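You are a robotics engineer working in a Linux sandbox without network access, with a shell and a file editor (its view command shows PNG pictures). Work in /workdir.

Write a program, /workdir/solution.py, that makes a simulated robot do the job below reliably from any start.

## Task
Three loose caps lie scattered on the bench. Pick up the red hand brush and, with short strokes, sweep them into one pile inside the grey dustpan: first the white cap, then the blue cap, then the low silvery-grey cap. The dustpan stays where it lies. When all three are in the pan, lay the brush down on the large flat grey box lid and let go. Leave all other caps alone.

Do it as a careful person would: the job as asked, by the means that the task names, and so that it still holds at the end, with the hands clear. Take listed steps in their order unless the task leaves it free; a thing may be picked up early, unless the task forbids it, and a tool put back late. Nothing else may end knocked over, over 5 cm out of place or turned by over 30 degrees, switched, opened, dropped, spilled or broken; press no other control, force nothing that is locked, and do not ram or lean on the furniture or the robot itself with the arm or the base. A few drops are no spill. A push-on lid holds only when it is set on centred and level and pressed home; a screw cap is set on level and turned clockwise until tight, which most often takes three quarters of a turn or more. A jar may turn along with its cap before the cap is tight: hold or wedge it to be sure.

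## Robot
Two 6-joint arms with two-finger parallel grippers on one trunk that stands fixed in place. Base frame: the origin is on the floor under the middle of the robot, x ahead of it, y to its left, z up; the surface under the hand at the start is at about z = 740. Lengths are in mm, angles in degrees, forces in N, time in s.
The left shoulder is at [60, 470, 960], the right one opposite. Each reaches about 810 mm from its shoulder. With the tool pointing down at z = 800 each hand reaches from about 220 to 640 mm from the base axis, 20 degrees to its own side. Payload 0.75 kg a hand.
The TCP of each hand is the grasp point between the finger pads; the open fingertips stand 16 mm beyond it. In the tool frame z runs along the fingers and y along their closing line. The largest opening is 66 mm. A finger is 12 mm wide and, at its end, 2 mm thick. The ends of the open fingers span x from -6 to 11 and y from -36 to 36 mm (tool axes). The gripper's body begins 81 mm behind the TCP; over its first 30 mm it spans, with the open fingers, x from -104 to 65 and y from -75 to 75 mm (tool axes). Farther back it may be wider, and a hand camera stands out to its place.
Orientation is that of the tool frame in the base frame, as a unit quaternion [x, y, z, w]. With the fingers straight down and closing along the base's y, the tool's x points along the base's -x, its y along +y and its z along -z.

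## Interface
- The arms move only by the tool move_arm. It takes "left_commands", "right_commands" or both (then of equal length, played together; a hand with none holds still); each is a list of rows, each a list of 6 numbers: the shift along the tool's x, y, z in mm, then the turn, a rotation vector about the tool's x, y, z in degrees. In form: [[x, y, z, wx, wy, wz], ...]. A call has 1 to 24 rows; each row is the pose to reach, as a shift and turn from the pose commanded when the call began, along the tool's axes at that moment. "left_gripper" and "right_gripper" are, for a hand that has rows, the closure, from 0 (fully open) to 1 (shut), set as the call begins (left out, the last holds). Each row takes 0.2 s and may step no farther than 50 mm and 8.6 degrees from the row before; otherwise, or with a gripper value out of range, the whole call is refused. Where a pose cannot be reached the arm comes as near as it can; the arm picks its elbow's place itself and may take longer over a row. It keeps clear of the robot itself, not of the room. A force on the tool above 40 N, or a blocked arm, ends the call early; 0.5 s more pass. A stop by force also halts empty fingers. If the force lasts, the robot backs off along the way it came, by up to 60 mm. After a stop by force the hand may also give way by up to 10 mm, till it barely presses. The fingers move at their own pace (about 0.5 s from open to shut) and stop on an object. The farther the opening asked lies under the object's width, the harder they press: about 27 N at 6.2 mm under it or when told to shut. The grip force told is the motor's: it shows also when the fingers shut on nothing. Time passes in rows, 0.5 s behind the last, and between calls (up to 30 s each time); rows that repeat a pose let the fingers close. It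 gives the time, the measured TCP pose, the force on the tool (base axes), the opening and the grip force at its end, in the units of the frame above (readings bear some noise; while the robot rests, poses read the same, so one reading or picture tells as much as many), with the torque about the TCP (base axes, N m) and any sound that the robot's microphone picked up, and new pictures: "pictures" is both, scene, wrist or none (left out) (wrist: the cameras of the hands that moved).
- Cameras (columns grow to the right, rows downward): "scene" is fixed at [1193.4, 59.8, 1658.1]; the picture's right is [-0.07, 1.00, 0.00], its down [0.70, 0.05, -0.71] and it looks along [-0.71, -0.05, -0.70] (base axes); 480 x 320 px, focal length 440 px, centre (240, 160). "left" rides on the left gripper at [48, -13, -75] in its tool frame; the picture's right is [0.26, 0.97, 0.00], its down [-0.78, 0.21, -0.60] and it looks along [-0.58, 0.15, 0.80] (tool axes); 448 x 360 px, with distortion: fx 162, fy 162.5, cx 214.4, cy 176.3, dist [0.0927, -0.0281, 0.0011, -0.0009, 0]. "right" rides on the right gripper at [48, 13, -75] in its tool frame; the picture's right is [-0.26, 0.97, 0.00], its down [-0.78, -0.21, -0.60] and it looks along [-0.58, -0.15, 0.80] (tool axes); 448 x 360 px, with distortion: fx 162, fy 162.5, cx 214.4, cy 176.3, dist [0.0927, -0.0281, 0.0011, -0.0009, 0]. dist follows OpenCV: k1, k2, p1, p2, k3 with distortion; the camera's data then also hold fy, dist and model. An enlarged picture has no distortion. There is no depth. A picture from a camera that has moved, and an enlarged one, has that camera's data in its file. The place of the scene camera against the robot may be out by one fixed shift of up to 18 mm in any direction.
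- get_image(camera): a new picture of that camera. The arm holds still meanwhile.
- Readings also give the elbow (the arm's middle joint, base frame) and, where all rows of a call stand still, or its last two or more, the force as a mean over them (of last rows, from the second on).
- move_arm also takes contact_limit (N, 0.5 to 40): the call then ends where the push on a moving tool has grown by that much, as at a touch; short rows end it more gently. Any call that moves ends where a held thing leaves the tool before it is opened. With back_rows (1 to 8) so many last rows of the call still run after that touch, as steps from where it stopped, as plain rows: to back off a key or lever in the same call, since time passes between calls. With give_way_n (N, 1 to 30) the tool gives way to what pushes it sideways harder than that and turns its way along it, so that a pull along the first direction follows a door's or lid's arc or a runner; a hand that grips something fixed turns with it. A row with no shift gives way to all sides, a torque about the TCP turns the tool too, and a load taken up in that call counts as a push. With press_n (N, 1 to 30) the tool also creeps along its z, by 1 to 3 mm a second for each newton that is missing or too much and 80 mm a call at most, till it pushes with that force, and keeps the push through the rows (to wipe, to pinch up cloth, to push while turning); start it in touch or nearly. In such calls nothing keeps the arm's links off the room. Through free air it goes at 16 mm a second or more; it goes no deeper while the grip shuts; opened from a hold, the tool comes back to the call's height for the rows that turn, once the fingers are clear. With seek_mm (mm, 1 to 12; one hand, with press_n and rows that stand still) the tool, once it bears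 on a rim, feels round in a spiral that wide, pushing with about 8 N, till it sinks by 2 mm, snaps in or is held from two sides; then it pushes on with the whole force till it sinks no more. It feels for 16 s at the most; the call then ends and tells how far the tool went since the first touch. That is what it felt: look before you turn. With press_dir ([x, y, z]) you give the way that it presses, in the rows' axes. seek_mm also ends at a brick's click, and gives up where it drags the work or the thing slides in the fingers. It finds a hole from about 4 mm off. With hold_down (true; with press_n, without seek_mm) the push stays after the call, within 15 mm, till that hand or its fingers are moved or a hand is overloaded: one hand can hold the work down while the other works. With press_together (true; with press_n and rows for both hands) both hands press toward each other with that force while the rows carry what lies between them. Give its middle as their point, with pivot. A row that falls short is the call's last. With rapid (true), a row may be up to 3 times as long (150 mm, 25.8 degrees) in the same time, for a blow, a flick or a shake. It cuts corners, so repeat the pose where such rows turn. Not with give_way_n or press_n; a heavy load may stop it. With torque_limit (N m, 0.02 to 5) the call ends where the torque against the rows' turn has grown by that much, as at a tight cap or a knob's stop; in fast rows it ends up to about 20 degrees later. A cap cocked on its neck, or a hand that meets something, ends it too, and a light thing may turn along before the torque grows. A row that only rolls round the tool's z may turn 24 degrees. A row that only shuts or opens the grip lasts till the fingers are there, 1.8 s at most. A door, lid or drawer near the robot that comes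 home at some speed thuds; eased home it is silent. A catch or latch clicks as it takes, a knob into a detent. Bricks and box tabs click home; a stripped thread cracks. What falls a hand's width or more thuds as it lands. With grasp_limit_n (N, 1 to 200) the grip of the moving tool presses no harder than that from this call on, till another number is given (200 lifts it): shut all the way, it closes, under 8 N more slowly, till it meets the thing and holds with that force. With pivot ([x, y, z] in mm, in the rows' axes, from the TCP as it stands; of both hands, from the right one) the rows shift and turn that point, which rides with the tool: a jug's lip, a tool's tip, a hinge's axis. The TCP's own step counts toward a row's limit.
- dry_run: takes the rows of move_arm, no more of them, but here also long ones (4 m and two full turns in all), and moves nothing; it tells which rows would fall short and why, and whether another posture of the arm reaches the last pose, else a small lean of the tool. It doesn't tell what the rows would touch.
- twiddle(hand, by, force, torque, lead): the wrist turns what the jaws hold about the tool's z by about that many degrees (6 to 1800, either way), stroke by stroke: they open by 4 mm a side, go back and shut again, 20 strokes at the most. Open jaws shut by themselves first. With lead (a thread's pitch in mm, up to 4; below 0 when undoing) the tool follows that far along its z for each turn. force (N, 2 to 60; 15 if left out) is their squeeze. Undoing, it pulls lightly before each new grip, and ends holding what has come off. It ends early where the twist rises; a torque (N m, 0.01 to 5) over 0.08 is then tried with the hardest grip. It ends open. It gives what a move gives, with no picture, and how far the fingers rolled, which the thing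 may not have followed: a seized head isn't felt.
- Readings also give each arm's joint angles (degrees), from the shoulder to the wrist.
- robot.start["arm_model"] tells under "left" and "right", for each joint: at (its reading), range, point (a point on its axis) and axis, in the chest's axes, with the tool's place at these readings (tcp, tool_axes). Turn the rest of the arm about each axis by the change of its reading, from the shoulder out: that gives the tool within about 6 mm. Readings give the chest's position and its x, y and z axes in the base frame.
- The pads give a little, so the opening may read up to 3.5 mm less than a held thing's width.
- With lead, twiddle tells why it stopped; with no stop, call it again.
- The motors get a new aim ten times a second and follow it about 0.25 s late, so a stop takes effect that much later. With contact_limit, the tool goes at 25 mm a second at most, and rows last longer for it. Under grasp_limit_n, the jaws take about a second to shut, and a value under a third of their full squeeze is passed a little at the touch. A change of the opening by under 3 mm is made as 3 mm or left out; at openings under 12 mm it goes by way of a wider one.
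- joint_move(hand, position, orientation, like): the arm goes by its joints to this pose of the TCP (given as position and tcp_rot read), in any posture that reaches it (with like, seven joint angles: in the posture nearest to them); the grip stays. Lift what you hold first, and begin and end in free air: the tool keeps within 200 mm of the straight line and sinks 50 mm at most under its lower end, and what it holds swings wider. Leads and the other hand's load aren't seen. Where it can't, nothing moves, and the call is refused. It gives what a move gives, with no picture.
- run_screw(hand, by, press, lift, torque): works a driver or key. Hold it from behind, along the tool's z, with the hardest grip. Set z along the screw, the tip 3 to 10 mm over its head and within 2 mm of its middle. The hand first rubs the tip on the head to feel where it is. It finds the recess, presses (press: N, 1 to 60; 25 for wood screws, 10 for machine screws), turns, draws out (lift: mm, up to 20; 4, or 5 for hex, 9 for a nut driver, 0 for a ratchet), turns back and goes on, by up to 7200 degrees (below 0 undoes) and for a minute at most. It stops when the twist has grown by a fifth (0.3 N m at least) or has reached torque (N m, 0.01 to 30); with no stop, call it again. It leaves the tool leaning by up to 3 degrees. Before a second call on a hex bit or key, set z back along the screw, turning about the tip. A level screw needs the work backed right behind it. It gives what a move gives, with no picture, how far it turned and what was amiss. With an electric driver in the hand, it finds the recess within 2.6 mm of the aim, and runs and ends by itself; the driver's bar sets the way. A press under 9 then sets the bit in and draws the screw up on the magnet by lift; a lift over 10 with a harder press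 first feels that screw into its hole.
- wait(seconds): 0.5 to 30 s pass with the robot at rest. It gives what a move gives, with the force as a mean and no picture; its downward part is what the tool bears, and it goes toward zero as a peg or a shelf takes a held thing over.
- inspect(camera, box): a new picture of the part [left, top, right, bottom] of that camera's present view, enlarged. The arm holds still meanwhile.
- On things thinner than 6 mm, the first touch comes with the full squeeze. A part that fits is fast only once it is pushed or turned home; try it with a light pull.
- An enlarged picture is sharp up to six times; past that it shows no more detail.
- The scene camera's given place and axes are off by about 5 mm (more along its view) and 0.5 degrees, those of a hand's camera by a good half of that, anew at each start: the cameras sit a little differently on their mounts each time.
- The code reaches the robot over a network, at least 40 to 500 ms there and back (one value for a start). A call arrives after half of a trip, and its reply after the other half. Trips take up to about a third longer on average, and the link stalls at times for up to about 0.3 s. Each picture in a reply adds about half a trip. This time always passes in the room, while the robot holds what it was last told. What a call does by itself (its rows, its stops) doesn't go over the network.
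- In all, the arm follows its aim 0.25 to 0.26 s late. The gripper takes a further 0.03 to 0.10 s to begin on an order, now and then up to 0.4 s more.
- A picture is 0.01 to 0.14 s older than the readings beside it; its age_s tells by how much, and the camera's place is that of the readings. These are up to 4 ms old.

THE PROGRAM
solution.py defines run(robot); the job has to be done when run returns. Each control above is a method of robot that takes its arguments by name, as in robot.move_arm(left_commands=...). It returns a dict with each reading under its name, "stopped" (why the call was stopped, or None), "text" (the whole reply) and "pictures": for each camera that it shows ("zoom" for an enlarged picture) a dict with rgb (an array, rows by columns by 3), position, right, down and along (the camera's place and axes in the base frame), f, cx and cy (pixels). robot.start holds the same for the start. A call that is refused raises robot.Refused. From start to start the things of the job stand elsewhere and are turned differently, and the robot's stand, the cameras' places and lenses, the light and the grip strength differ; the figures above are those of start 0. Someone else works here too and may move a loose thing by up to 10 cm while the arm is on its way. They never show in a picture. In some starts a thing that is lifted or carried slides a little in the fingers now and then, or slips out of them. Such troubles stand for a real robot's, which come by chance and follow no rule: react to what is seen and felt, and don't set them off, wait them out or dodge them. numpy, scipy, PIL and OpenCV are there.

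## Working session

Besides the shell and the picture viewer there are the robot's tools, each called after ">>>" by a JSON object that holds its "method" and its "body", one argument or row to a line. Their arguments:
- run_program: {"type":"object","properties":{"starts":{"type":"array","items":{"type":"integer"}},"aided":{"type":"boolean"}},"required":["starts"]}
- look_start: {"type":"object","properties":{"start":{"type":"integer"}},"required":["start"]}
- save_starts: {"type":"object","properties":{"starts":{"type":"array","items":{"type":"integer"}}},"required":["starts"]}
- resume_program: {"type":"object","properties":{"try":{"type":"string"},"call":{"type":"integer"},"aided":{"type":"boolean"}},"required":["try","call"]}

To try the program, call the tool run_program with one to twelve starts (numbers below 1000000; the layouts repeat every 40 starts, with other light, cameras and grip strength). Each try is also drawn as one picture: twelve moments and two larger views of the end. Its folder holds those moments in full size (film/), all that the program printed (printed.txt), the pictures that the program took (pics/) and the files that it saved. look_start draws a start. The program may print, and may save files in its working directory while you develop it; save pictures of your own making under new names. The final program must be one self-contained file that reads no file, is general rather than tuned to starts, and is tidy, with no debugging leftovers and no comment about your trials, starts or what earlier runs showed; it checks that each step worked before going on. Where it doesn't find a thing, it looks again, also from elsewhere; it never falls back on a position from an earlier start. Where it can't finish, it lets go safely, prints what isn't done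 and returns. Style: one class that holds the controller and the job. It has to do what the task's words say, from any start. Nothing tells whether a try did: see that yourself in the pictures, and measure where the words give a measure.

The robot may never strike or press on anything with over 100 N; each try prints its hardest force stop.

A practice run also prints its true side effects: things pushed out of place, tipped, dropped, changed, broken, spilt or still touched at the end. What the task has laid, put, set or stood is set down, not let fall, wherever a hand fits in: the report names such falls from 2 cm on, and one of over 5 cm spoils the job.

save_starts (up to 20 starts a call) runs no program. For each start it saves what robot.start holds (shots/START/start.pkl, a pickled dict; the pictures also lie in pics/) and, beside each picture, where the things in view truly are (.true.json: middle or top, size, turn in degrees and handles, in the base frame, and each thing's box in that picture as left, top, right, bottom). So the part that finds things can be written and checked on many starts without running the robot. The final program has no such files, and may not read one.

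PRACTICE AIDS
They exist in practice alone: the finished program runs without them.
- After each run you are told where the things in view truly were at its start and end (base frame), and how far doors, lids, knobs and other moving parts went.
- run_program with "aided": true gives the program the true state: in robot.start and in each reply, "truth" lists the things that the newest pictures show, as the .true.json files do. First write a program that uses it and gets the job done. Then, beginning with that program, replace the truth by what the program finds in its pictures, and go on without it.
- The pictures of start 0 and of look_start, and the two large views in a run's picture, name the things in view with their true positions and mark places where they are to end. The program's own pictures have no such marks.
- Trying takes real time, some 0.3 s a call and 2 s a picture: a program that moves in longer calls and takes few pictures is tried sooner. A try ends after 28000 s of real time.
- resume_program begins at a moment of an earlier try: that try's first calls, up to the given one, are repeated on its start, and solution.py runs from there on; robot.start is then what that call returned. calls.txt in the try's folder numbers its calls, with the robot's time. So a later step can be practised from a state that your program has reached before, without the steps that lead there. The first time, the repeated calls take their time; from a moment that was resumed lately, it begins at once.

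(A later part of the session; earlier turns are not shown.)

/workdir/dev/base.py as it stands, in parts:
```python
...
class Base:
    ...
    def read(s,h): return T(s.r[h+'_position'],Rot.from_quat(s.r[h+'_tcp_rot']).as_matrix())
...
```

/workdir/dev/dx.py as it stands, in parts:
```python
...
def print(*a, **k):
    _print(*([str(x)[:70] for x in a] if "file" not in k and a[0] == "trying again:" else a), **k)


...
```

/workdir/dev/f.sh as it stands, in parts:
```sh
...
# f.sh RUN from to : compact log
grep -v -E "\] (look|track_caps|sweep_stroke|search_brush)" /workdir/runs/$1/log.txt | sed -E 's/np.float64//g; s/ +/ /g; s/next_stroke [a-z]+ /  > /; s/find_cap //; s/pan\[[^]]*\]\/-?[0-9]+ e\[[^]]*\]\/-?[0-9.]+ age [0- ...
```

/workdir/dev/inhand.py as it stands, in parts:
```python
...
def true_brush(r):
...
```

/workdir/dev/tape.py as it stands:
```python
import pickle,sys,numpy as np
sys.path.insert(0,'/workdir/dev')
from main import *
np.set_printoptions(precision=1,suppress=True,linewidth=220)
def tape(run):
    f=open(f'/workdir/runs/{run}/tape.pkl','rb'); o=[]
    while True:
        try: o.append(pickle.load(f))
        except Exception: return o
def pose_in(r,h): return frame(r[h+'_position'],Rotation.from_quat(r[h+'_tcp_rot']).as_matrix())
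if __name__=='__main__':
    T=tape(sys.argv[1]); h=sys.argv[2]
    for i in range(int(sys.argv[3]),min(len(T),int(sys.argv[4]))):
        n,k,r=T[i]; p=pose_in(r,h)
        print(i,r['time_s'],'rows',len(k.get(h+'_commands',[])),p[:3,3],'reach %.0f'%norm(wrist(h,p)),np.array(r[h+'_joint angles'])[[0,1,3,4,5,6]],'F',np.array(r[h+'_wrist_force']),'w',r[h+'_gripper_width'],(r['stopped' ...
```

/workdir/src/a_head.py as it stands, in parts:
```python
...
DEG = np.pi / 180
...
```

```bash
cd /workdir/dev && python3 inhand.py 053_start257 left 194 212 | sed -E 's/ +/ /g' | cut -c1-150
```

```text
194 607s brush [398.5 386.9 852.3] pitch roll [ 2.5 27. ] | in hand ypr [-0.3 -0.4 -0.6] grip at [-50.5 -1. 64.3] w 21.6 pic
195 610s brush [401.7 364.5 766.6] pitch roll [ 2.3 27.9] | in hand ypr [-0.4 -0.2 -0.3] grip at [-49.4 -2.1 64.4] w 21.6 
196 613s brush [308.5 365.5 845. ] pitch roll [-0.1 -1. ] | in hand ypr [-0.5 -0. -0.6] grip at [-51.2 2.2 64.1] w 21.6 pic
197 618s brush [391.4 -9.9 861.3] pitch roll [ 6.8 -0. ] | in hand ypr [-0.7 0.1 0.6] grip at [-48.1 -1. 65.1] w 21.6 
198 620s brush [393.5 -21.9 758.3] pitch roll [ 6.6 -0. ] | in hand ypr [-0.9 0. 0.1] grip at [-48.1 -2.4 65.1] w 21.6 
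199 621s brush [392.7 -21.4 755.2] pitch roll [ 6.3 -0.8] | in hand ypr [-0.6 -0.2 -0.8] grip at [-47.7 -2.7 65.2] w 21.6 
200 622s brush [393.8 -23.9 755.2] pitch roll [6.2 1.5] | in hand ypr [-0.9 -0.1 2.4] grip at [-47.8 -1.8 65.1] w 21.6 
201 623s brush [393.8 -27.3 755.2] pitch roll [ 6.1 -2. ] | in hand ypr [-0.4 -0.3 -1.1] grip at [-47.7 -2.5 65.2] w 21.6 
202 624s brush [408.6 -13.4 789.8] pitch roll [ 0. 144.6] | in hand ypr [ -0.7 -6.4 145.6] grip at [-55.6 31.5 -19.2] w 29.6 
203 626s brush [408.6 -13.4 789.8] pitch roll [ 0. 144.6] | in hand ypr [ -0.7 -6. 145.7] grip at [-54.5 31.7 -19.7] w 65.6 
204 628s brush [408.6 -13.4 789.8] pitch roll [ 0. 144.6] | in hand ypr [ -1.1 -5.6 145.8] grip at [-54.2 55.6 -56.9] w 65.6 
205 633s brush [408.6 -13.4 789.8] pitch roll [ 0. 144.6] | in hand ypr [-19. -29.9 154.5] grip at [ -31.1 -193.8 -521.7] w 65.6 
206 634s brush [408.6 -13.4 789.8] pitch roll [ 0. 144.6] | in hand ypr [-26.4 -36.5 160.8] grip at [ -94.7 -264.3 -570.5] w 65.6 
207 638s brush [408.6 -13.4 789.8] pitch roll [ 0. 144.6] | in hand ypr [-26.6 -36.7 161.1] grip at [ -96.1 -264.6 -570.8] w 65.6 pic
208 644s brush [408.6 -13.4 789.8] pitch roll [ 0. 144.6] | in hand ypr [-26.6 -36.8 161.1] grip at [ -97.1 -264.6 -570.7] w 65.6 pic
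209 649s brush [408.6 -13.4 789.8] pitch roll [ 0. 144.6] | in hand ypr [-26.6 -36.7 161.1] grip at [ -97.6 -264.5 -570.8] w 65.6 
210 654s brush [408.6 -13.4 789.8] pitch roll [ 0. 144.6] | in hand ypr [102.4 5.9 123.5] grip at [ -19.3 89.6 -168. ] w 65.6 pic
211 656s brush [408.6 -13.4 789.8] pitch roll [ 0. 144.6] | in hand ypr [100.2 8.9 105.8] grip at [-152.6 158.2 -214.4] w 65.6 pic
```

```bash
cd /workdir/dev && cat tape.py | head -20; cat > puts.py <<'EOF'
import sys,glob,os,re
from inhand import *
for run in sys.argv[1:]:
    run=os.path.basename(run)
    T=tape(run)
    log=open(f"/workdir/runs/{run}/log.txt").read()
    for m in re.finditer(r"^\[(\d+) \d+s\] put (.*)$",log,re.M):
        i=min(int(m[1]),len(T)-1)
        for h in ("left","right"):
            js=[j for j in range(max(1,i-6),i+1) if T[j][2][h+"_gripper_width"]-T[j-1][2][h+"_gripper_width"]>4]
            if not js: continue
            j=js[0]
            a,b,c=true_brush(T[j-2][2]),true_brush(T[j-1][2]),true_brush(T[i][2])
            if a is None or b is None or c is None: print(run,i,"no truth"); continue
            k=j-2
            while abs(T[k][2][h+"_position"][2]-T[k-1][2][h+"_position"][2])<25: k-=1
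            print(run[4:],i,h[0],"steps",j-1-k,"z %.0f p %.1f r %.1f | relaxed z %.0f p %.1f r %.1f | end roll %.0f"%(a[0][2,3],*(a[1][1:]/DEG),b[0][2,3],*(b[1][1:]/DEG),c[1][2]/DEG))
EOF
python3 puts.py ../runs/053_* | grep " l "
```

```text
import pickle,sys,numpy as np
sys.path.insert(0,'/workdir/dev')
from main import *
np.set_printoptions(precision=1,suppress=True,linewidth=220)
def tape(run):
    f=open(f'/workdir/runs/{run}/tape.pkl','rb'); o=[]
    while True:
        try: o.append(pickle.load(f))
        except Exception: return o
def pose_in(r,h): return frame(r[h+'_position'],Rotation.from_quat(r[h+'_tcp_rot']).as_matrix())
if __name__=='__main__':
    T=tape(sys.argv[1]); h=sys.argv[2]
    for i in range(int(sys.argv[3]),min(len(T),int(sys.argv[4]))):
        n,k,r=T[i]; p=pose_in(r,h)
        print(i,r['time_s'],'rows',len(k.get(h+'_commands',[])),p[:3,3],'reach %.0f'%norm(wrist(h,p)),np.array(r[h+'_joint angles'])[[0,1,3,4,5,6]],'F',np.array(r[h+'_wrist_force']),'w',r[h+'_gripper_width'],(r['stopped'] or '')[:18])
start243 58 l steps 3 z 742 p 1.0 r -0.0 | relaxed z 742 p 0.9 r 0.6 | end roll 0
start243 90 l steps 5 z 740 p -0.2 r -1.1 | relaxed z 740 p -0.1 r -1.1 | end roll -0
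start243 132 l steps 5 z 740 p -0.3 r 0.9 | relaxed z 740 p -0.3 r 0.8 | end roll 0
start243 159 l steps 6 z 740 p -0.5 r 0.9 | relaxed z 740 p -0.7 r -0.7 | end roll 0
start243 184 l steps 7 z 740 p -0.3 r -1.0 | relaxed z 740 p -0.3 r -1.0 | end roll 0
start257 100 l steps 6 z 745 p 2.3 r 0.0 | relaxed z 745 p 2.3 r 0.0 | end roll -0
start257 204 l steps 3 z 755 p 6.2 r 1.5 | relaxed z 755 p 6.1 r -2.0 | end roll 145
start258 65 l steps 6 z 740 p -0.1 r 1.0 | relaxed z 740 p -0.3 r -1.0 | end roll -0
start258 93 l steps 6 z 740 p -0.3 r -0.8 | relaxed z 740 p -0.3 r -1.0 | end roll -0
start258 113 l steps 5 z 740 p 0.1 r -1.0 | relaxed z 740 p 0.1 r -0.9 | end roll 0
start258 143 l steps 5 z 740 p 0.1 r -1.0 | relaxed z 740 p 0.1 r -0.9 | end roll 0
start258 174 l steps 6 z 740 p -0.4 r 0.0 | relaxed z 741 p -0.5 r 0.8 | end roll 0
start258 194 l steps 5 z 740 p -0.3 r 0.8 | relaxed z 740 p -0.3 r -0.9 | end roll -0
start258 222 l steps 6 z 740 p -0.5 r -1.0 | relaxed z 740 p -0.7 r 0.8 | end roll 0
start258 248 l steps 4 z 740 p -0.3 r -0.8 | relaxed z 740 p -0.1 r -1.0 | end roll -0
start258 285 l steps 6 z 740 p -0.0 r -0.0 | relaxed z 740 p -0.0 r -0.0 | end roll -0
start258 305 l steps 5 z 740 p -0.3 r 0.8 | relaxed z 740 p -0.3 r -0.9 | end roll 0
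start258 340 l steps 6 z 740 p -0.3 r 0.9 | relaxed z 740 p -0.7 r 0.9 | end roll -0
start258 366 l steps 7 z 740 p -0.1 r 1.0 | relaxed z 740 p -0.2 r -1.1 | end roll -0
start258 402 l steps 7 z 740 p -0.6 r -1.9 | relaxed z 740 p -0.6 r -1.9 | end roll -0
start258 423 l steps 8 z 740 p -0.3 r -1.0 | relaxed z 740 p -0.2 r -1.1 | end roll -0
start264 161 l steps 4 z 751 p 5.1 r -0.0 | relaxed z 750 p 4.5 r 0.0 | end roll -0
start265 54 l steps 6 z 740 p 1.0 r 2.7 | relaxed z 740 p -3.0 r -0.4 | end roll -0
start265 76 l steps 4 z 740 p -0.3 r -0.2 | relaxed z 740 p -0.2 r 1.1 | end roll -0
start265 107 l steps 5 z 740 p 1.1 r 2.5 | relaxed z 740 p -2.1 r -0.7 | end roll -0
start265 140 l steps 6 z 740 p -2.3 r -0.9 | relaxed z 740 p -2.3 r -0.9 | end roll 0
start265 178 l steps 6 z 740 p 1.4 r -2.7 | relaxed z 740 p 1.3 r 2.8 | end roll -0
start265 200 l steps 6 z 741 p -4.5 r -0.0 | relaxed z 741 p -5.2 r -0.3 | end roll -147
start266 151 l steps 8 z 740 p -0.7 r 0.8 | relaxed z 740 p -0.7 r 0.8 | end roll 0
start267 55 l steps 6 z 740 p -0.3 r 0.8 | relaxed z 740 p -0.4 r 0.0 | end roll 0
start267 85 l steps 6 z 740 p -0.5 r 0.7 | relaxed z 740 p -0.5 r -0.9 | end roll 0
start267 107 l steps 6 z 740 p -0.4 r 0.1 | relaxed z 740 p -0.3 r 0.8 | end roll 0
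start267 132 l steps 5 z 740 p -0.9 r -0.9 | relaxed z 740 p -1.1 r -0.4 | end roll 0
start267 169 l steps 4 z 740 p -0.2 r -0.0 | relaxed z 740 p -0.4 r 0.1 | end roll -0
start267 198 l steps 4 z 740 p 0.0 r -0.0 | relaxed z 740 p 0.0 r -0.0 | end roll 0
start267 220 l steps 6 z 740 p 0.1 r -1.0 | relaxed z 740 p 0.3 r 0.1 | end roll 0
start268 101 l steps 8 z 740 p -0.3 r -0.9 | relaxed z 740 p -0.3 r -0.9 | end roll -0
start270 151 l steps 7 z 740 p -0.1 r -1.1 | relaxed z 740 p 0.0 r 0.9 | end roll -0
start270 175 l steps 7 z 740 p -0.3 r -0.9 | relaxed z 740 p -0.3 r -0.9 | end roll -0
start275 190 l steps 3 z 757 p 7.0 r -1.6 | relaxed z 756 p 6.8 r -1.2 | end roll -179
start278 57 l steps 6 z 740 p 0.0 r -1.0 | relaxed z 740 p 0.0 r -1.0 | end roll -0
start278 80 l steps 4 z 740 p -0.3 r -0.8 | relaxed z 740 p -0.3 r -0.8 | end roll -0
start278 116 l steps 5 z 740 p 0.0 r -0.9 | relaxed z 740 p 0.0 r -1.1 | end roll -0
start278 150 l steps 6 z 740 p -0.2 r 0.1 | relaxed z 740 p -0.3 r -0.1 | end roll 0
start278 185 l steps 5 z 740 p -0.1 r -1.0 | relaxed z 740 p -0.3 r -1.0 | end roll -0
start279 181 l steps 6 z 740 p -0.3 r -0.9 | relaxed z 740 p -0.2 r -1.1 | end roll 0
```

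```bash
cd /workdir && grep -n -E "raised|STOPPED|take|put|find_brush|hand_to" runs/053_start265/log.txt | sed -E 's/np.float64//g; s/ +/ /g' | cut -c1-150 | head -40
```

```text
13:[13 47s] take right w 35.5 seat 0/0
14:[25 65s] put brush[ 340 -140]/-90/r0/z0 e[-3 -1]/-2.0
18:[33 84s] take left w 21.5 seat -1/-2
37:[54 141s] put brush[340 360]/90/r0/z0 e[ 8 -10]/-1.0
41:[61 154s] take left w 21.5 seat 2/2
49:[76 195s] put brush[520 80]/30/r0/z0 e[ 4 -6]/-1.0
53:[83 209s] take left w 21.5 seat -1/-2
74:[107 271s] put brush[340 360]/90/r0/z0 e[10 -3]/-2.0
78:[114 284s] take left w 21.5 seat 1/2
103:[140 364s] put brush[320 300]/105/r0/z0 e[ 5 -6]/-1.0
107:[147 377s] take left w 21.5 seat 2/2
140:[178 469s] put brush[340 240]/105/r0/z0 e[ 3 -8]/-1.0
144:[185 482s] take left w 21.5 seat 1/0
147:[200 509s] put brush[340 480]/-105/r0/z0 e[-39 7]/-12.0
150:[201 512s] take raised the brush isn't where it was
154:[203 516s] find_brush brush[400 468]/-96/r180/z70 e[21 -5]/-3.1
157: STOPPED 208 stopped in row 7 (left hand): the held thing left 
161:[210 535s] find_brush brush[410 488]/-94/r180/z70 e[10 0]/-0.3
167:[225 573s] find_brush brush[318 378]/90/r0/z1 e[ 7 -4]/-0.6
171:[232 588s] take left w 21.5 seat 2/2
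206: STOPPED 251 stopped in row 6 (left hand): the held thing left 
207:[251 650s] look raised the brush left the hand
208:[251 650s] find_cap raised the brush left the hand
228:[273 738s] survey raised not found: brush
229:[273 738s] find_brush raised not found: brush
```

```bash
cd /workdir/dev && python3 inhand.py 053_start265 left 232 254 | sed -E 's/ +/ /g' | cut -c1-130; sed -n 171,208p ../runs/053_start265/log.txt | grep -E "find_cap|next_stroke" | sed -E 's/np.float64//g; s/ +/ /g' | cut -c1-150; python3 puts.py ../runs/053_* | grep " r steps" | awk '{print $5,$7,$9,$11,$NF}' | tr '\n' ';'
```

```text
232 588s brush [311.5 367.3 864.4] pitch roll [8.3 1.1] | in hand ypr [1.3 0.8 0.6] grip at [-42.3 -5.7 60.7] w 21.5 pic
233 590s brush [292.9 281.3 845. ] pitch roll [1. 0.3] | in hand ypr [2.2 0.5 0.1] grip at [-42. -4.2 62.3] w 21.5 pic
234 592s brush [369.1 258.7 876.2] pitch roll [14.4 0. ] | in hand ypr [ 1.5 0.6 -0.4] grip at [-43.9 -0.8 61.1] w 21.5 pic
235 594s brush [213.9 326.3 938.3] pitch roll [15.1 1.2] | in hand ypr [1.6 0.8 0.6] grip at [-38.8 -5.5 61.6] w 21.5 pic
236 596s brush [285.8 467.3 847. ] pitch roll [1.5 1.5] | in hand ypr [1.4 0.8 1.6] grip at [-39. -8.2 61.4] w 21.5 pic
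237 600s brush [271.7 703.4 938.5] pitch roll [15.7 -0. ] | in hand ypr [ 1.7 1.8 -0.8] grip at [-25.9 1.4 64.8] w 21.5 pic
238 603s brush [488.2 626.1 902. ] pitch roll [ 2. -0.2] | in hand ypr [ 1. 1.7 -0.2] grip at [-26.8 6.9 62.7] w 21.5 pic
239 605s brush [590. 476.3 843. ] pitch roll [ 1.8 -0. ] | in hand ypr [1. 1.7 0.5] grip at [-28.6 9.3 63.6] w 21.5 pic
240 608s brush [536.4 744. 847. ] pitch roll [1.7 0. ] | in hand ypr [ 1.3 1.7 -0.3] grip at [-24.6 8.4 63.3] w 21.5 pic
241 614s brush [464.3 505.5 869.4] pitch roll [20.4 0.2] | in hand ypr [ 1.3 6.5 -0.2] grip at [-28.9 2.2 72.8] w 21.5 pic
242 617s brush [368.7 669.9 835.3] pitch roll [6.6 0.3] | in hand ypr [1.5 6.4 0.2] grip at [-28.3 -5.7 70.1] w 21.5 pic
243 620s brush [331.3 784.4 892.3] pitch roll [7.4 1.9] | in hand ypr [0.8 7.1 1.2] grip at [-28.7 8.9 72.1] w 21.5 pic
244 623s brush [611.4 632.3 889.3] pitch roll [7.5 0. ] | in hand ypr [0.9 7.6 0. ] grip at [-26.5 6.1 74.9] w 21.5 pic
245 628s brush [523.7 337.5 860.7] pitch roll [21.3 -0.3] | in hand ypr [ 0.8 7.5 -0.8] grip at [-36.2 8.9 73.8] w 21.5 pic
246 630s brush [589.7 238.2 832.4] pitch roll [8. 0.5] | in hand ypr [0.8 7.5 0.5] grip at [-32.2 7.5 76. ] w 21.5 pic
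247 636s brush [490.3 268. 935.9] pitch roll [18. 0.2] | in hand ypr [ 0.7 15.6 0.4] grip at [-37.1 4.6 87.3] w 21.5 
248 639s brush [437.8 383. 913.9] pitch roll [28.9 0.7] | in hand ypr [ 0.8 15.1 0.9] grip at [-37.4 -3.2 87.4] w 21.5 pic
249 643s brush [509.5 213.3 907.4] pitch roll [30.4 0. ] | in hand ypr [ 0.5 16.7 -0.7] grip at [-41.8 5.9 91.4] w 21.5 pic
250 648s brush [664.1 695.5 810.7] pitch roll [16.9 0.1] | in hand ypr [ 1.5 17.1 0. ] grip at [-30.9 -2.3 93. ] w 21.5 pic
251 650s brush [343. 669.3 18. ] pitch roll [-0. 90.] | in hand ypr [-135.1 -1.3 89.7] grip at [-302.4 967.4 -60.2] w 0.0 pic
252 653s brush [343. 669.3 18. ] pitch roll [-0. 90.] | in hand ypr [-120.3 1.5 93.7] grip at [-205. 950.2 65.6] w 0.0 pic
253 658s brush [343. 669.3 18. ] pitch roll [-0. 90.] | in hand ypr [-164.8 3.4 90.8] grip at [-128.8 953. -72.9] w 0.0 pic
[251 650s] find_cap raised the brush left the hand
5 740 0.0 0.1 -0;8 758 -0.0 -1.0 -0;7 740 0.0 1.0 0;6 740 -0.0 -0.9 -0;7 758 0.0 2.0 0;7 740 0.0 0.0 -0;6 740 -2.3 -2.1 0;8 758 0.0 0.9 0;7 740 0.0 0.0 0;7 740 -0.0 2.1 -0;3 780 0.9 0.0 0;6 740 -0.0 0.0 -0;7 759 0.7 0.0 0;7 740 0.0 -0.1 0;7 758 0.0 -0.1 -0;7 740 0.0 -1.0 -0;7 758 0.0 1.0 0;6 741 -3.9 -0.0 -0;7 759 0.7 0.0 -0;7 740 -0.2 -0.1 0;7 758 -0.0 0.9 0;7 740 -0.2 0.1 0;7 758 0.0 -1.0 0;
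```

View /workdir/runs/053_start265/film.png

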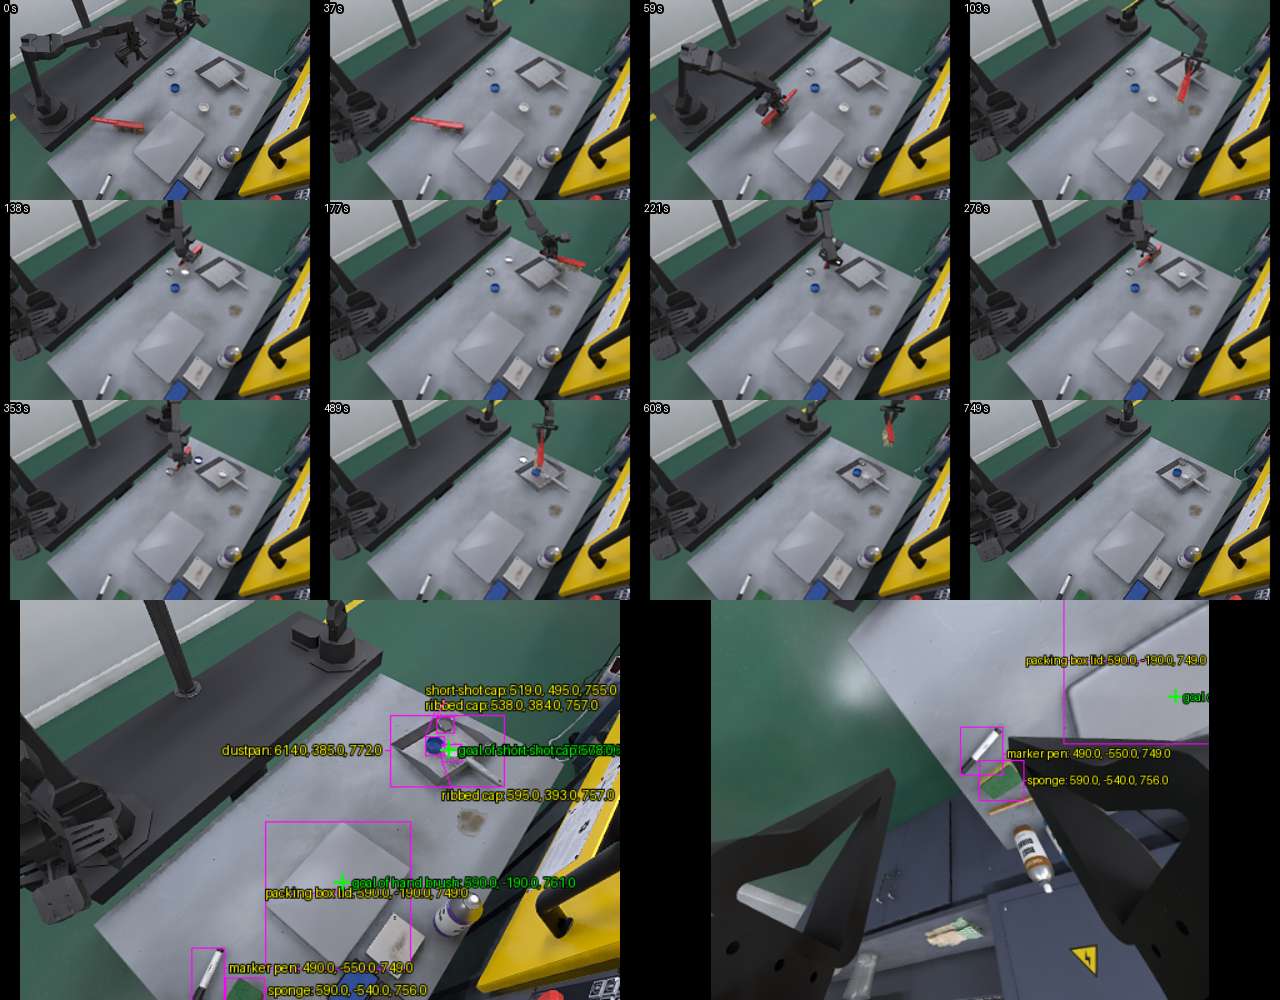

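```bash
cd /workdir && sed -n '125,200p' runs/053_start265/log.txt | sed -E 's/np.float64//g; s/ +/ /g' | grep -v "look " | cut -c1-165 | head -52; cd dev; python3 - <<'EOF'
from tape import *
T=tape("053_start265")
for i in (160,170,186,187,188,189,190,191,192,193,194,233,236):
    print(i,[(t["name"][:6],np.round(t["centre"]).tolist(),round(t["tilt"])) for t in T[i][2].get("truth",[]) if t["name"] in("short-shot cap","dustpan")])
EOF
```

```text
[157 408s] next_stroke grey at [ -85.9 -250.8] dir 82 turn 97 L 115.0 hold [ -1. 120. 25. 14.] price 13.4
[159 421s] sweep_stroke 
[160 426s] track_caps ['grey']
[160 426s] find_cap grey[336 266] e[ 6 -2] pan[446 424]/-15 e[ 7 -5]/-1.4 age 0 seat 3/4 w 21.5 OFF along -49 side -31
[160 426s] next_stroke grey at [ -64.2 -181.3] dir 97 turn 113 L 120.0 hold [ -1. 120. 25. 0.] price 11.4
[162 434s] sweep_stroke 
[163 439s] track_caps ['grey']
[163 439s] find_cap grey[323 387] e[8 2] pan[446 423]/-15 e[ 7 -5]/-1.4 age 0 seat 1/4 w 21.5 OFF along 1 side -2
[163 439s] next_stroke grey at [-109.2 -67.5] dir 30 turn 45 L 100.0 hold [ -1. 120. 25. -14.] price 8.6
[166 452s] sweep_stroke 
[167 454s] track_caps ['grey']
[167 454s] find_cap grey[408 426] e[ 8 -11] pan[447 423]/-15 e[ 8 -5]/-1.4 age 0 seat 6/10 w 21.5 OFF along -7 side -8
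[178 469s] put brush[340 240]/105/r0/z0 e[ 3 -8]/-1.0
[179 472s] check_brush left True brush[341 242]/104/r0/z-1 e[ 4 -6]/-2.0
[185 482s] settle 1/0
[185 482s] take left w 21.5 seat 1/0
[185 482s] next_stroke grey at [-37.3 -9.1] dir -8 turn 7 L 45.0 hold [ 1. 60. 3. 0.] MOUNT gap 8 price 6.4
[189 493s] sweep_stroke 
[200 509s] put brush[340 480]/-105/r0/z0 e[-39 7]/-12.0
[201 512s] check_brush left False brush[396 467]/-97/r0/z-0 e[17 -6]/-3.8
[201 512s] take raised the brush isn't where it was
[203 516s] search_brush [(8, 0), (68, 90), (42, -90), (80, 180)]
[203 516s] find_brush brush[400 468]/-96/r180/z70 e[21 -5]/-3.1
[204 520s] check_brush left True brush[400 467]/-96/r180/z70 e[21 -6]/-3.2
 STOPPED 208 stopped in row 7 (left hand): the held thing left 
[210 535s] search_brush [(0, -90), (84, 180)]
[210 535s] find_brush brush[410 488]/-94/r180/z70 e[10 0]/-0.3
[212 542s] check_brush left True brush[411 485]/-95/r180/z70 e[11 -3]/-0.8
[225 573s] search_brush [(113, 0), (1, 90), (-43, -90)]
[225 573s] find_brush brush[318 378]/90/r0/z1 e[ 7 -4]/-0.6
[226 576s] check_brush left True brush[317 378]/90/r0/z1 e[ 6 -4]/-0.6
[232 588s] settle 2/2
[232 588s] take left w 21.5 seat 2/2
[233 590s] track_caps []
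[234 592s] track_caps []
[235 594s] track_caps ['blue']
[236 596s] track_caps []
[237 600s] track_caps []
[238 603s] track_caps []
[239 605s] track_caps []
[240 608s] track_caps []
[241 614s] track_caps []
[242 617s] track_caps []
[243 620s] track_caps []
[244 623s] track_caps ['white', 'blue']
[245 628s] track_caps []
[246 630s] track_caps []
160 [('dustpa', [605.0, 387.0, 772.0], 0), ('short-', [330.0, 268.0, 748.0], 0)]
170 [('dustpa', [605.0, 387.0, 772.0], 0), ('short-', [400.0, 437.0, 748.0], 0)]
186 [('dustpa', [605.0, 387.0, 772.0], 0), ('short-', [400.0, 437.0, 748.0], 0)]
187 [('dustpa', [605.0, 387.0, 772.0], 0), ('short-', [400.0, 437.0, 748.0], 0)]
188 [('dustpa', [605.0, 387.0, 772.0], 0), ('short-', [400.0, 437.0, 748.0], 0)]
189 [('dustpa', [607.0, 387.0, 772.0], 0), ('short-', [413.0, 435.0, 749.0], 1)]
190 [('dustpa', [611.0, 386.0, 772.0], 0), ('short-', [417.0, 435.0, 748.0], 0)]
191 [('dustpa', [611.0, 386.0, 772.0], 0), ('short-', [417.0, 435.0, 748.0], 0)]
192 [('dustpa', [611.0, 386.0, 772.0], 0), ('short-', [417.0, 435.0, 748.0], 0)]
193 [('dustpa', [611.0, 386.0, 772.0], 0), ('short-', [417.0, 435.0, 748.0], 0)]
194 [('dustpa', [611.0, 386.0, 772.0], 0), ('short-', [417.0, 435.0, 748.0], 0)]
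233 [('dustpa', [614.0, 385.0, 772.0], 0), ('short-', [519.0, 495.0, 755.0], 5)]
236 [('dustpa', [614.0, 385.0, 772.0], 0), ('short-', [519.0, 495.0, 755.0], 5)]
```

```bash
cd /workdir && cat src/c_see.py
```

```text
    # ---------------------------------------------------------------- the map

    def known(self, name):
        return name in self.found

    def pose_of(self, name):
        return place(self.state[SLOT[name]])

    def spot_of(self, name):
        return self.state[SLOT[name]][:3].copy()

    def reset(self, name, value, spread):
        """Set an entry of the state anew, independent of all that was learnt."""
        slot = SLOT[name]
        self.state[slot] = value
        self.cov[slot, :], self.cov[:, slot] = 0, 0
        self.cov[slot, slot] = np.diag(np.square(spread))

    def loosen(self, name, spread):
        self.cov[SLOT[name], SLOT[name]] += np.diag(np.square(spread))

    def guess(self, name, value):
        """Put a thing on the map at a rough place."""
        height, tilt = (3, 1.5 * DEG) if name == "brush" else (0.5, 0)
        self.reset(name, value, [60, 60, height, 0 if name in CAPS else 0.3, tilt, 0])

    def view_of(self, hand):
        """The newest picture of a hand's camera, prepared for measuring."""
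        picture = self.reply["pictures"][hand]
        colour = np.log(cv2.GaussianBlur(picture["rgb"].astype(np.float32), (0, 0), 0.7) + 15)
        red = np.clip((colour[..., 0] - colour[..., 1:].max(-1) - 0.1) / 0.6, 0, 1)
        joints = inverse(hand, self.reading(hand))
        camera = frame(picture["position"], np.column_stack([picture[k] for k in ("right", "down", "along")]))
        lens = Record(focal=np.array([picture["f"], picture.get("fy", picture["f"])]),
                      centre=np.array([picture["cx"], picture["cy"]]) - 0.5, dist=picture.get("dist", np.zeros(5)),
                      mount=np.linalg.inv(forward(hand, joints)) @ camera,
                      free={held: free_mask(hand, held, red.shape, picture["cx"]) for held in (False, True)})
        self.lens[hand] = lens
        return Record(hand=hand, lens=lens, joints=joints + FLEX * gravity(hand, joints), colour=colour, red=red,
                      grey=colour.mean(-1), free=lens.free[self.holder == hand])

    @staticmethod
    def camera(view, state):
        """Where the camera truly was, by this state."""
        joints = view.joints + state[SLOT[view.hand]] + state[SLOT["wobble"]]
        return forward(view.hand, joints) @ view.lens.mount @ place(state[SLOT[view.hand + " camera"]])

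    def plan_view(self, view, image, points):
        """A picture's values at a grid of points, and where they are in free view."""
        pixels = project(view.lens, self.camera(view, self.state), points)
        return sample(image, pixels), sample(view.free, pixels)

    def solve(self, view, name, points, pixels, normals, sigma, start):
        """Fit the state so that a thing's points lie on these pixels, along the normals.

        Returns the state, its covariance, the misses in pixels and how surprising the fit is.
        """
        def misses(state):
            seen = project(view.lens, self.camera(view, state), apply(place(state[SLOT[name]]), points))
            return ((seen - pixels) * normals).sum(-1)

        active = [i for key in (view.hand, view.hand + " camera", "wobble", name)
                  for i in range(SLOT[key].start, SLOT[key].stop) if self.cov[i, i] > 0]
        state, slope = start, np.zeros((len(points), len(start)))
        for step in range(6):
            miss = misses(state)
            if step % 3 == 0:
                for i in active:
                    slope[:, i] = (misses(state + 1e-4 * (np.arange(len(state)) == i)) - miss) / 1e-4
            noise = sigma ** 2 * (1 + (miss / (3.0 if step < 2 else 1.0)) ** 2 * (name not in CAPS))
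            spread = slope @ self.cov @ slope.T
            total = spread + np.diag(noise)
            pull = np.linalg.solve(total, slope @ (state - self.state) - miss)
            state = self.state + self.cov @ slope.T @ pull
        shared = slope @ self.cov
        return state, self.cov - shared.T @ np.linalg.solve(total, shared), misses(state), pull @ spread @ pull

    def accept(self, name, state, cov):
        self.state, self.cov = state, (cov + cov.T) / 2
        self.reset("wobble", 0, WOBBLE_SPREAD)
        self.found.add(name)

    # ---------------------------------------------------------------- things with straight edges

    def match(self, view, name, value, span, turns, most):
        """The best places of a thing's outline within span of value, as states with their scores."""
        step, pose = 4.0, place(value)
        eye = self.camera(view, self.state)[:3, 3]
        near = len(turns) < 30
        outlines = []
        for turn in turns:
            pose = place(value + [0, 0, 0, turn, 0, 0])
            points, _, dark = edge_samples(name, local(pose, eye if near else value[:3] + [0, 0, 600]))
            if name == "pan" and not near:
                points, dark = points[points[:, 0] <= PAN_LIP], dark[points[:, 0] <= PAN_LIP]
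            outlines.append((apply(pose, points), dark @ pose[:3, :3].T))
        level = outlines[0][0][:, 2].mean()
        if near:
            outlines = [(eye + (p - eye) * (level - eye[2]) / (p[:, 2:] - eye[2]), d) for p, d in outlines]
        every = np.concatenate([p[:, :2] for p, _ in outlines])
        low, count = every.min(0) - span, (2 * np.asarray(span) / step).astype(int) + 1
        image, free = self.plan_view(view, view.red if name == "brush" else view.grey,
                                     grid(low, every.max(0) + span + 3 * step, step, level))
        gx, gy = np.gradient(cv2.GaussianBlur(image, (0, 0), 1.0))
        scale = free / (np.hypot(gx, gy) + (0.008 if name == "lid" else 0.025))
        gx, gy, toll = gx * scale, gy * scale, np.float32(0.3) * free
        scores = np.zeros((len(turns), *count), np.float32)
        for score, (points, dark) in zip(scores, outlines):
            fields = {}
            for (i, j), (dx, dy) in zip(np.rint((points[:, :2] - span - low) / step).astype(int), dark[:, :2].tolist()):
                if (dx, dy) not in fields:
                    fields[dx, dy] = -(gx * dx + gy * dy) / max(np.hypot(dx, dy), 0.1) - toll
                score += fields[dx, dy][i:i + count[0], j:j + count[1]]
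        shifts = (np.moveaxis(np.indices(count), 0, -1) * step - span)
        if near:
            scores -= 1.5 * np.log1p((norm(shifts) / 10) ** 2 + (np.array(turns)[:, None, None] / (4 * DEG)) ** 2)
        best = scores.max(0)
        return [(value + [*shifts[i, j], 0, turns[scores[:, i, j].argmax()], 0, 0], best[i, j])
                for i, j in peaks(best, -np.inf, 5, most)]

    def snap(self, view, name, state, span):
        """For each visible edge point of a thing, the nearby edge in the picture."""
        camera, pose = self.camera(view, state), place(state[SLOT[name]])
        points, along, dark = edge_samples(name, local(pose, camera[:3, 3]))
        pixels, ahead, aside = (project(view.lens, camera, apply(pose, points + by)) for by in (0, along, dark))
        normals = (ahead - pixels)[:, ::-1] * [1, -1] / np.maximum(norm(ahead - pixels), 1e-9)[:, None]
        normals *= np.sign(((aside - pixels) * normals).sum(-1))[:, None]
        offsets = np.arange(-span - 1, span + 1.1, 0.25)
        profile = sample(view.red if name == "brush" else view.grey,
                         pixels[:, None] + offsets[:, None] * normals[:, None])
        drop, offsets = profile[:, :-8] - profile[:, 8:], offsets[4:-4]
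        best = (drop * np.exp(-0.5 * (offsets / span) ** 2)).argmax(1)
        visible = (sample(view.free, pixels[None])[0] > 0) & (norm(apply(pose, points) - camera[:3, 3]) < 800)
        least = {"brush": 0.2, "lid": 0.025}.get(name, 0.07)
        good = visible & (drop[np.arange(len(best)), best] > least) & (abs(offsets[best]) < span)
        return points[good], (pixels + offsets[best, None] * normals)[good], normals[good], visible.sum()

    def fit(self, view, name, value):
        """Pull a thing's outline from value onto the picture's edges; the map stays as it is."""
        state = self.state.copy()
        state[SLOT[name]] = value
        for span in (14, 7, 3, 2) if name == "brush" else (5, 3, 2):
            points, pixels, normals, visible = self.snap(view, name, state, span)
            if len(points) < 10:
                return Record(score=-np.inf, sure=False, visible=visible)
            state, cov, miss, surprise = self.solve(view, name, points, pixels, normals, 1.5, state)
        hits = int((abs(miss) < 1).sum())
        return Record(state=state, cov=cov, surprise=surprise, visible=visible, score=hits - 0.7 * (visible - hits),
                      sure=hits >= max(14, 0.55 * visible))

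    def try_anew(self, view, name, value):
        """Like fit, but as if the thing had never been seen."""
        kept = self.state.copy(), self.cov.copy()
        self.guess(name, value)
        result = self.fit(view, name, value)
        self.state, self.cov = kept
        return result

    def track(self, view, name):
        """Update a known thing from a view: True if seen, False if missing, None if out of view."""
        value = self.state[SLOT[name]].copy()
        expected = self.snap(view, name, self.state, 2)[3]
        if expected < 14:
            return None
        span, turns = (40, 2) if name == "bench" else (110, 7)
        (value, _), = self.match(view, name, value, (span, span), np.arange(-turns, turns + 1) * 3 * DEG, 1)
        result = self.fit(view, name, value)
        if name != "bench" and (not result.sure or result.surprise > 25):
            result = self.try_anew(view, name, value)
            result.sure &= result.score > 18
        if not result.sure or result.surprise > 25:
            return False if expected > 25 else None
        self.accept(name, result.state, result.cov)
        return True

    def search(self, views, name, middle, span, turns, z=BENCH, pitch=0.0, roll=0.0):
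        """Look for a thing anywhere in a region of these views and put it on the map."""
        rough = [(score, view, value) for view in views
                 for value, score in self.match(view, name, np.array([*middle, z, 0, pitch, roll]), span, turns, 2)]
        results = []
        for _, view, value in sorted(rough, key=lambda found: -found[0])[:4]:
            starts = [value]
            if name == "pan":
                starts.append(value + [*(PAN_LIP * way(value[3])), np.pi, 0, 0])
            for start in starts:
                (start, _), = self.match(view, name, start, (24, 24), np.arange(-2, 3) * 2 * DEG, 1)
                results.append((self.try_anew(view, name, start), view))
        best, first = max(results, key=lambda found: found[0].score)
        if not best.sure or best.score < 15:
            return False
        self.accept(name, best.state, best.cov)
        for view in views:
            if view is not first:
                self.track(view, name)
        return True

    def search_brush(self, views, middle, span, z=BENCH):
        """Search for the brush in each way that it can rest, and keep the one that all views bear out best."""
        before, outcomes = (self.state, self.cov), []
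        for height, pitch, roll in RESTS:
            self.state, self.cov = (part.copy() for part in before)
            if self.search(views, "brush", middle, span, ALL_ROUND, z + height, pitch, roll):
                support = [self.brush_support(view) for view in views]
                outcomes.append((sum(support) + 5 * (roll == 0), self.state, self.cov))
        self.dbg = [(round(o[0]), round(o[1][SLOT["brush"]][5] / DEG)) for o in outcomes]
        _, self.state, self.cov = max(outcomes, key=lambda outcome: outcome[0], default=(0, *before))
        return bool(outcomes)

    def brush_support(self, view):
        """How well a view agrees with the map's brush: in its outline, and in where the yellow bristles are."""
        points, _, _, visible = self.snap(view, "brush", self.state, 2)
        brush, support = self.pose_of("brush"), 1.7 * len(points) - 0.7 * visible
        eye = local(brush, self.camera(view, self.state)[:3, 3])
        if visible > 20 and eye[2] < abs(eye[1]):
            colour, free = self.plan_view(view, view.colour, apply(brush, grid((10, -8), (110, 9), 4, 22)))
            yellow = colour[..., 1] - colour[..., 2] - np.median(view.colour[:110, :, 1] - view.colour[:110, :, 2])
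            support += 15 * free.mean() * np.sign(np.median(yellow) - 0.13)
        return support

    # ---------------------------------------------------------------- caps

    def rings(self, view, low, high):
        """What looks like a cap in a region: its rim's middle, and how blue and how white it is."""
        def response(z):
            return ring_response(*self.plan_view(view, view.colour, grid(low, high, 2.0, z)), 2.0)

        foot = response(BENCH + 2)
        scores = {height: 0.6 * response(BENCH + height + 1) + 0.4 * foot for height in set(CAPS.values())}
        circle = np.array([way(a) for a in np.arange(0, 360, 15) * DEG])
        camera, found = self.camera(view, self.state), []
        eye = camera[:3, 3]
        for i, j in peaks(np.maximum(*scores.values()), 0.42, 18, 6):
            around = np.s_[max(i - 4, 0):i + 5, max(j - 4, 0):j + 5]
            rims, fits = {}, {}
            for height, score in scores.items():
                fits[height] = score[around].max()
                weight = np.maximum(score[around] - 0.8 * fits[height], 1e-9)
                cells = grid(low, high, 2.0, BENCH + height + 1)[around]
                rims[height] = (cells * weight[..., None]).sum((0, 1)) / weight.sum()
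            rim = rims[max(fits, key=fits.get)]
            colour, free = self.plan_view(view, view.colour, rim + np.array([12, 20, 25, 55])[:, None, None] * circle)
            if free[2].mean() < 0.8 or norm(rim - eye) > 700 or self.edge_room(rim) < 0:
                continue
            around = np.percentile(colour[3], 65, axis=0)
            tint = np.median(colour[:2], (0, 1)) - around
            if tint[2] - tint[0] > -0.2:
                pixels = {height: project(view.lens, camera, rims[height]) for height in rims}
                found.append(Record(view=view, spot=rim, rims=rims, pixels=pixels, score=max(fits.values()),
                                    blue=tint[2] - tint[0], light=np.percentile(colour[:3].mean(-1), 20) - around.mean()))
        return found
```

```bash
cd /workdir/dev && cat replay.py | head -40; python3 - <<'EOF'
from tape import *
T=tape("053_start265")
ims=[T[i][2]["pictures"]["left"]["rgb"] for i in (233,234,236,241,242,244)]
cv2.imwrite("/tmp/m.png",np.vstack([np.hstack([im[:220] for im in ims[:3]]),np.hstack([im[:220] for im in ims[3:]])])[...,::-1])
EOF
```

```text
from tape import *
from PIL import Image
class End(Exception): pass
class Replay:
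    class Refused(Exception): pass
    def __init__(s,T,upto): s.T,s.n,s.upto,s.start=T,0,upto,T[0][2]
    def __getattr__(s,name):
        def call(**k):
            if s.n>=s.upto: raise End
            s.n+=1; return s.T[s.n][2]
        return call
def upto(run,n):
    """The sweeper just before call n+1 is sent."""
    T=tape(run); s=Sweeper(Replay(T,n))
    try: s.work()
    except End: pass
    return s,T
def overlay(s,view,names,rgb,Z=3,state=None):
    state=s.state if state is None else state
    im=cv2.resize(rgb,None,fx=Z,fy=Z,interpolation=cv2.INTER_CUBIC); cam=s.camera(view,state)
    for name in names:
        pose=place(state[SLOT[name]])
        if name in CAPS: pts=np.array([29*way(a)+[0,0,CAPS[name]] for a in np.arange(0,6.28,0.3)])
        else: pts=edge_samples(name,local(pose,cam[:3,3]))[0]
        for p in project(view.lens,cam,apply(pose,pts)): cv2.circle(im,tuple(np.rint((p+0.5)*Z).astype(int).tolist()),2,(0,255,0),-1)
    return im
def show(*ims): Image.fromarray(np.hstack(ims)).save("/workdir/pics/z.png")
```

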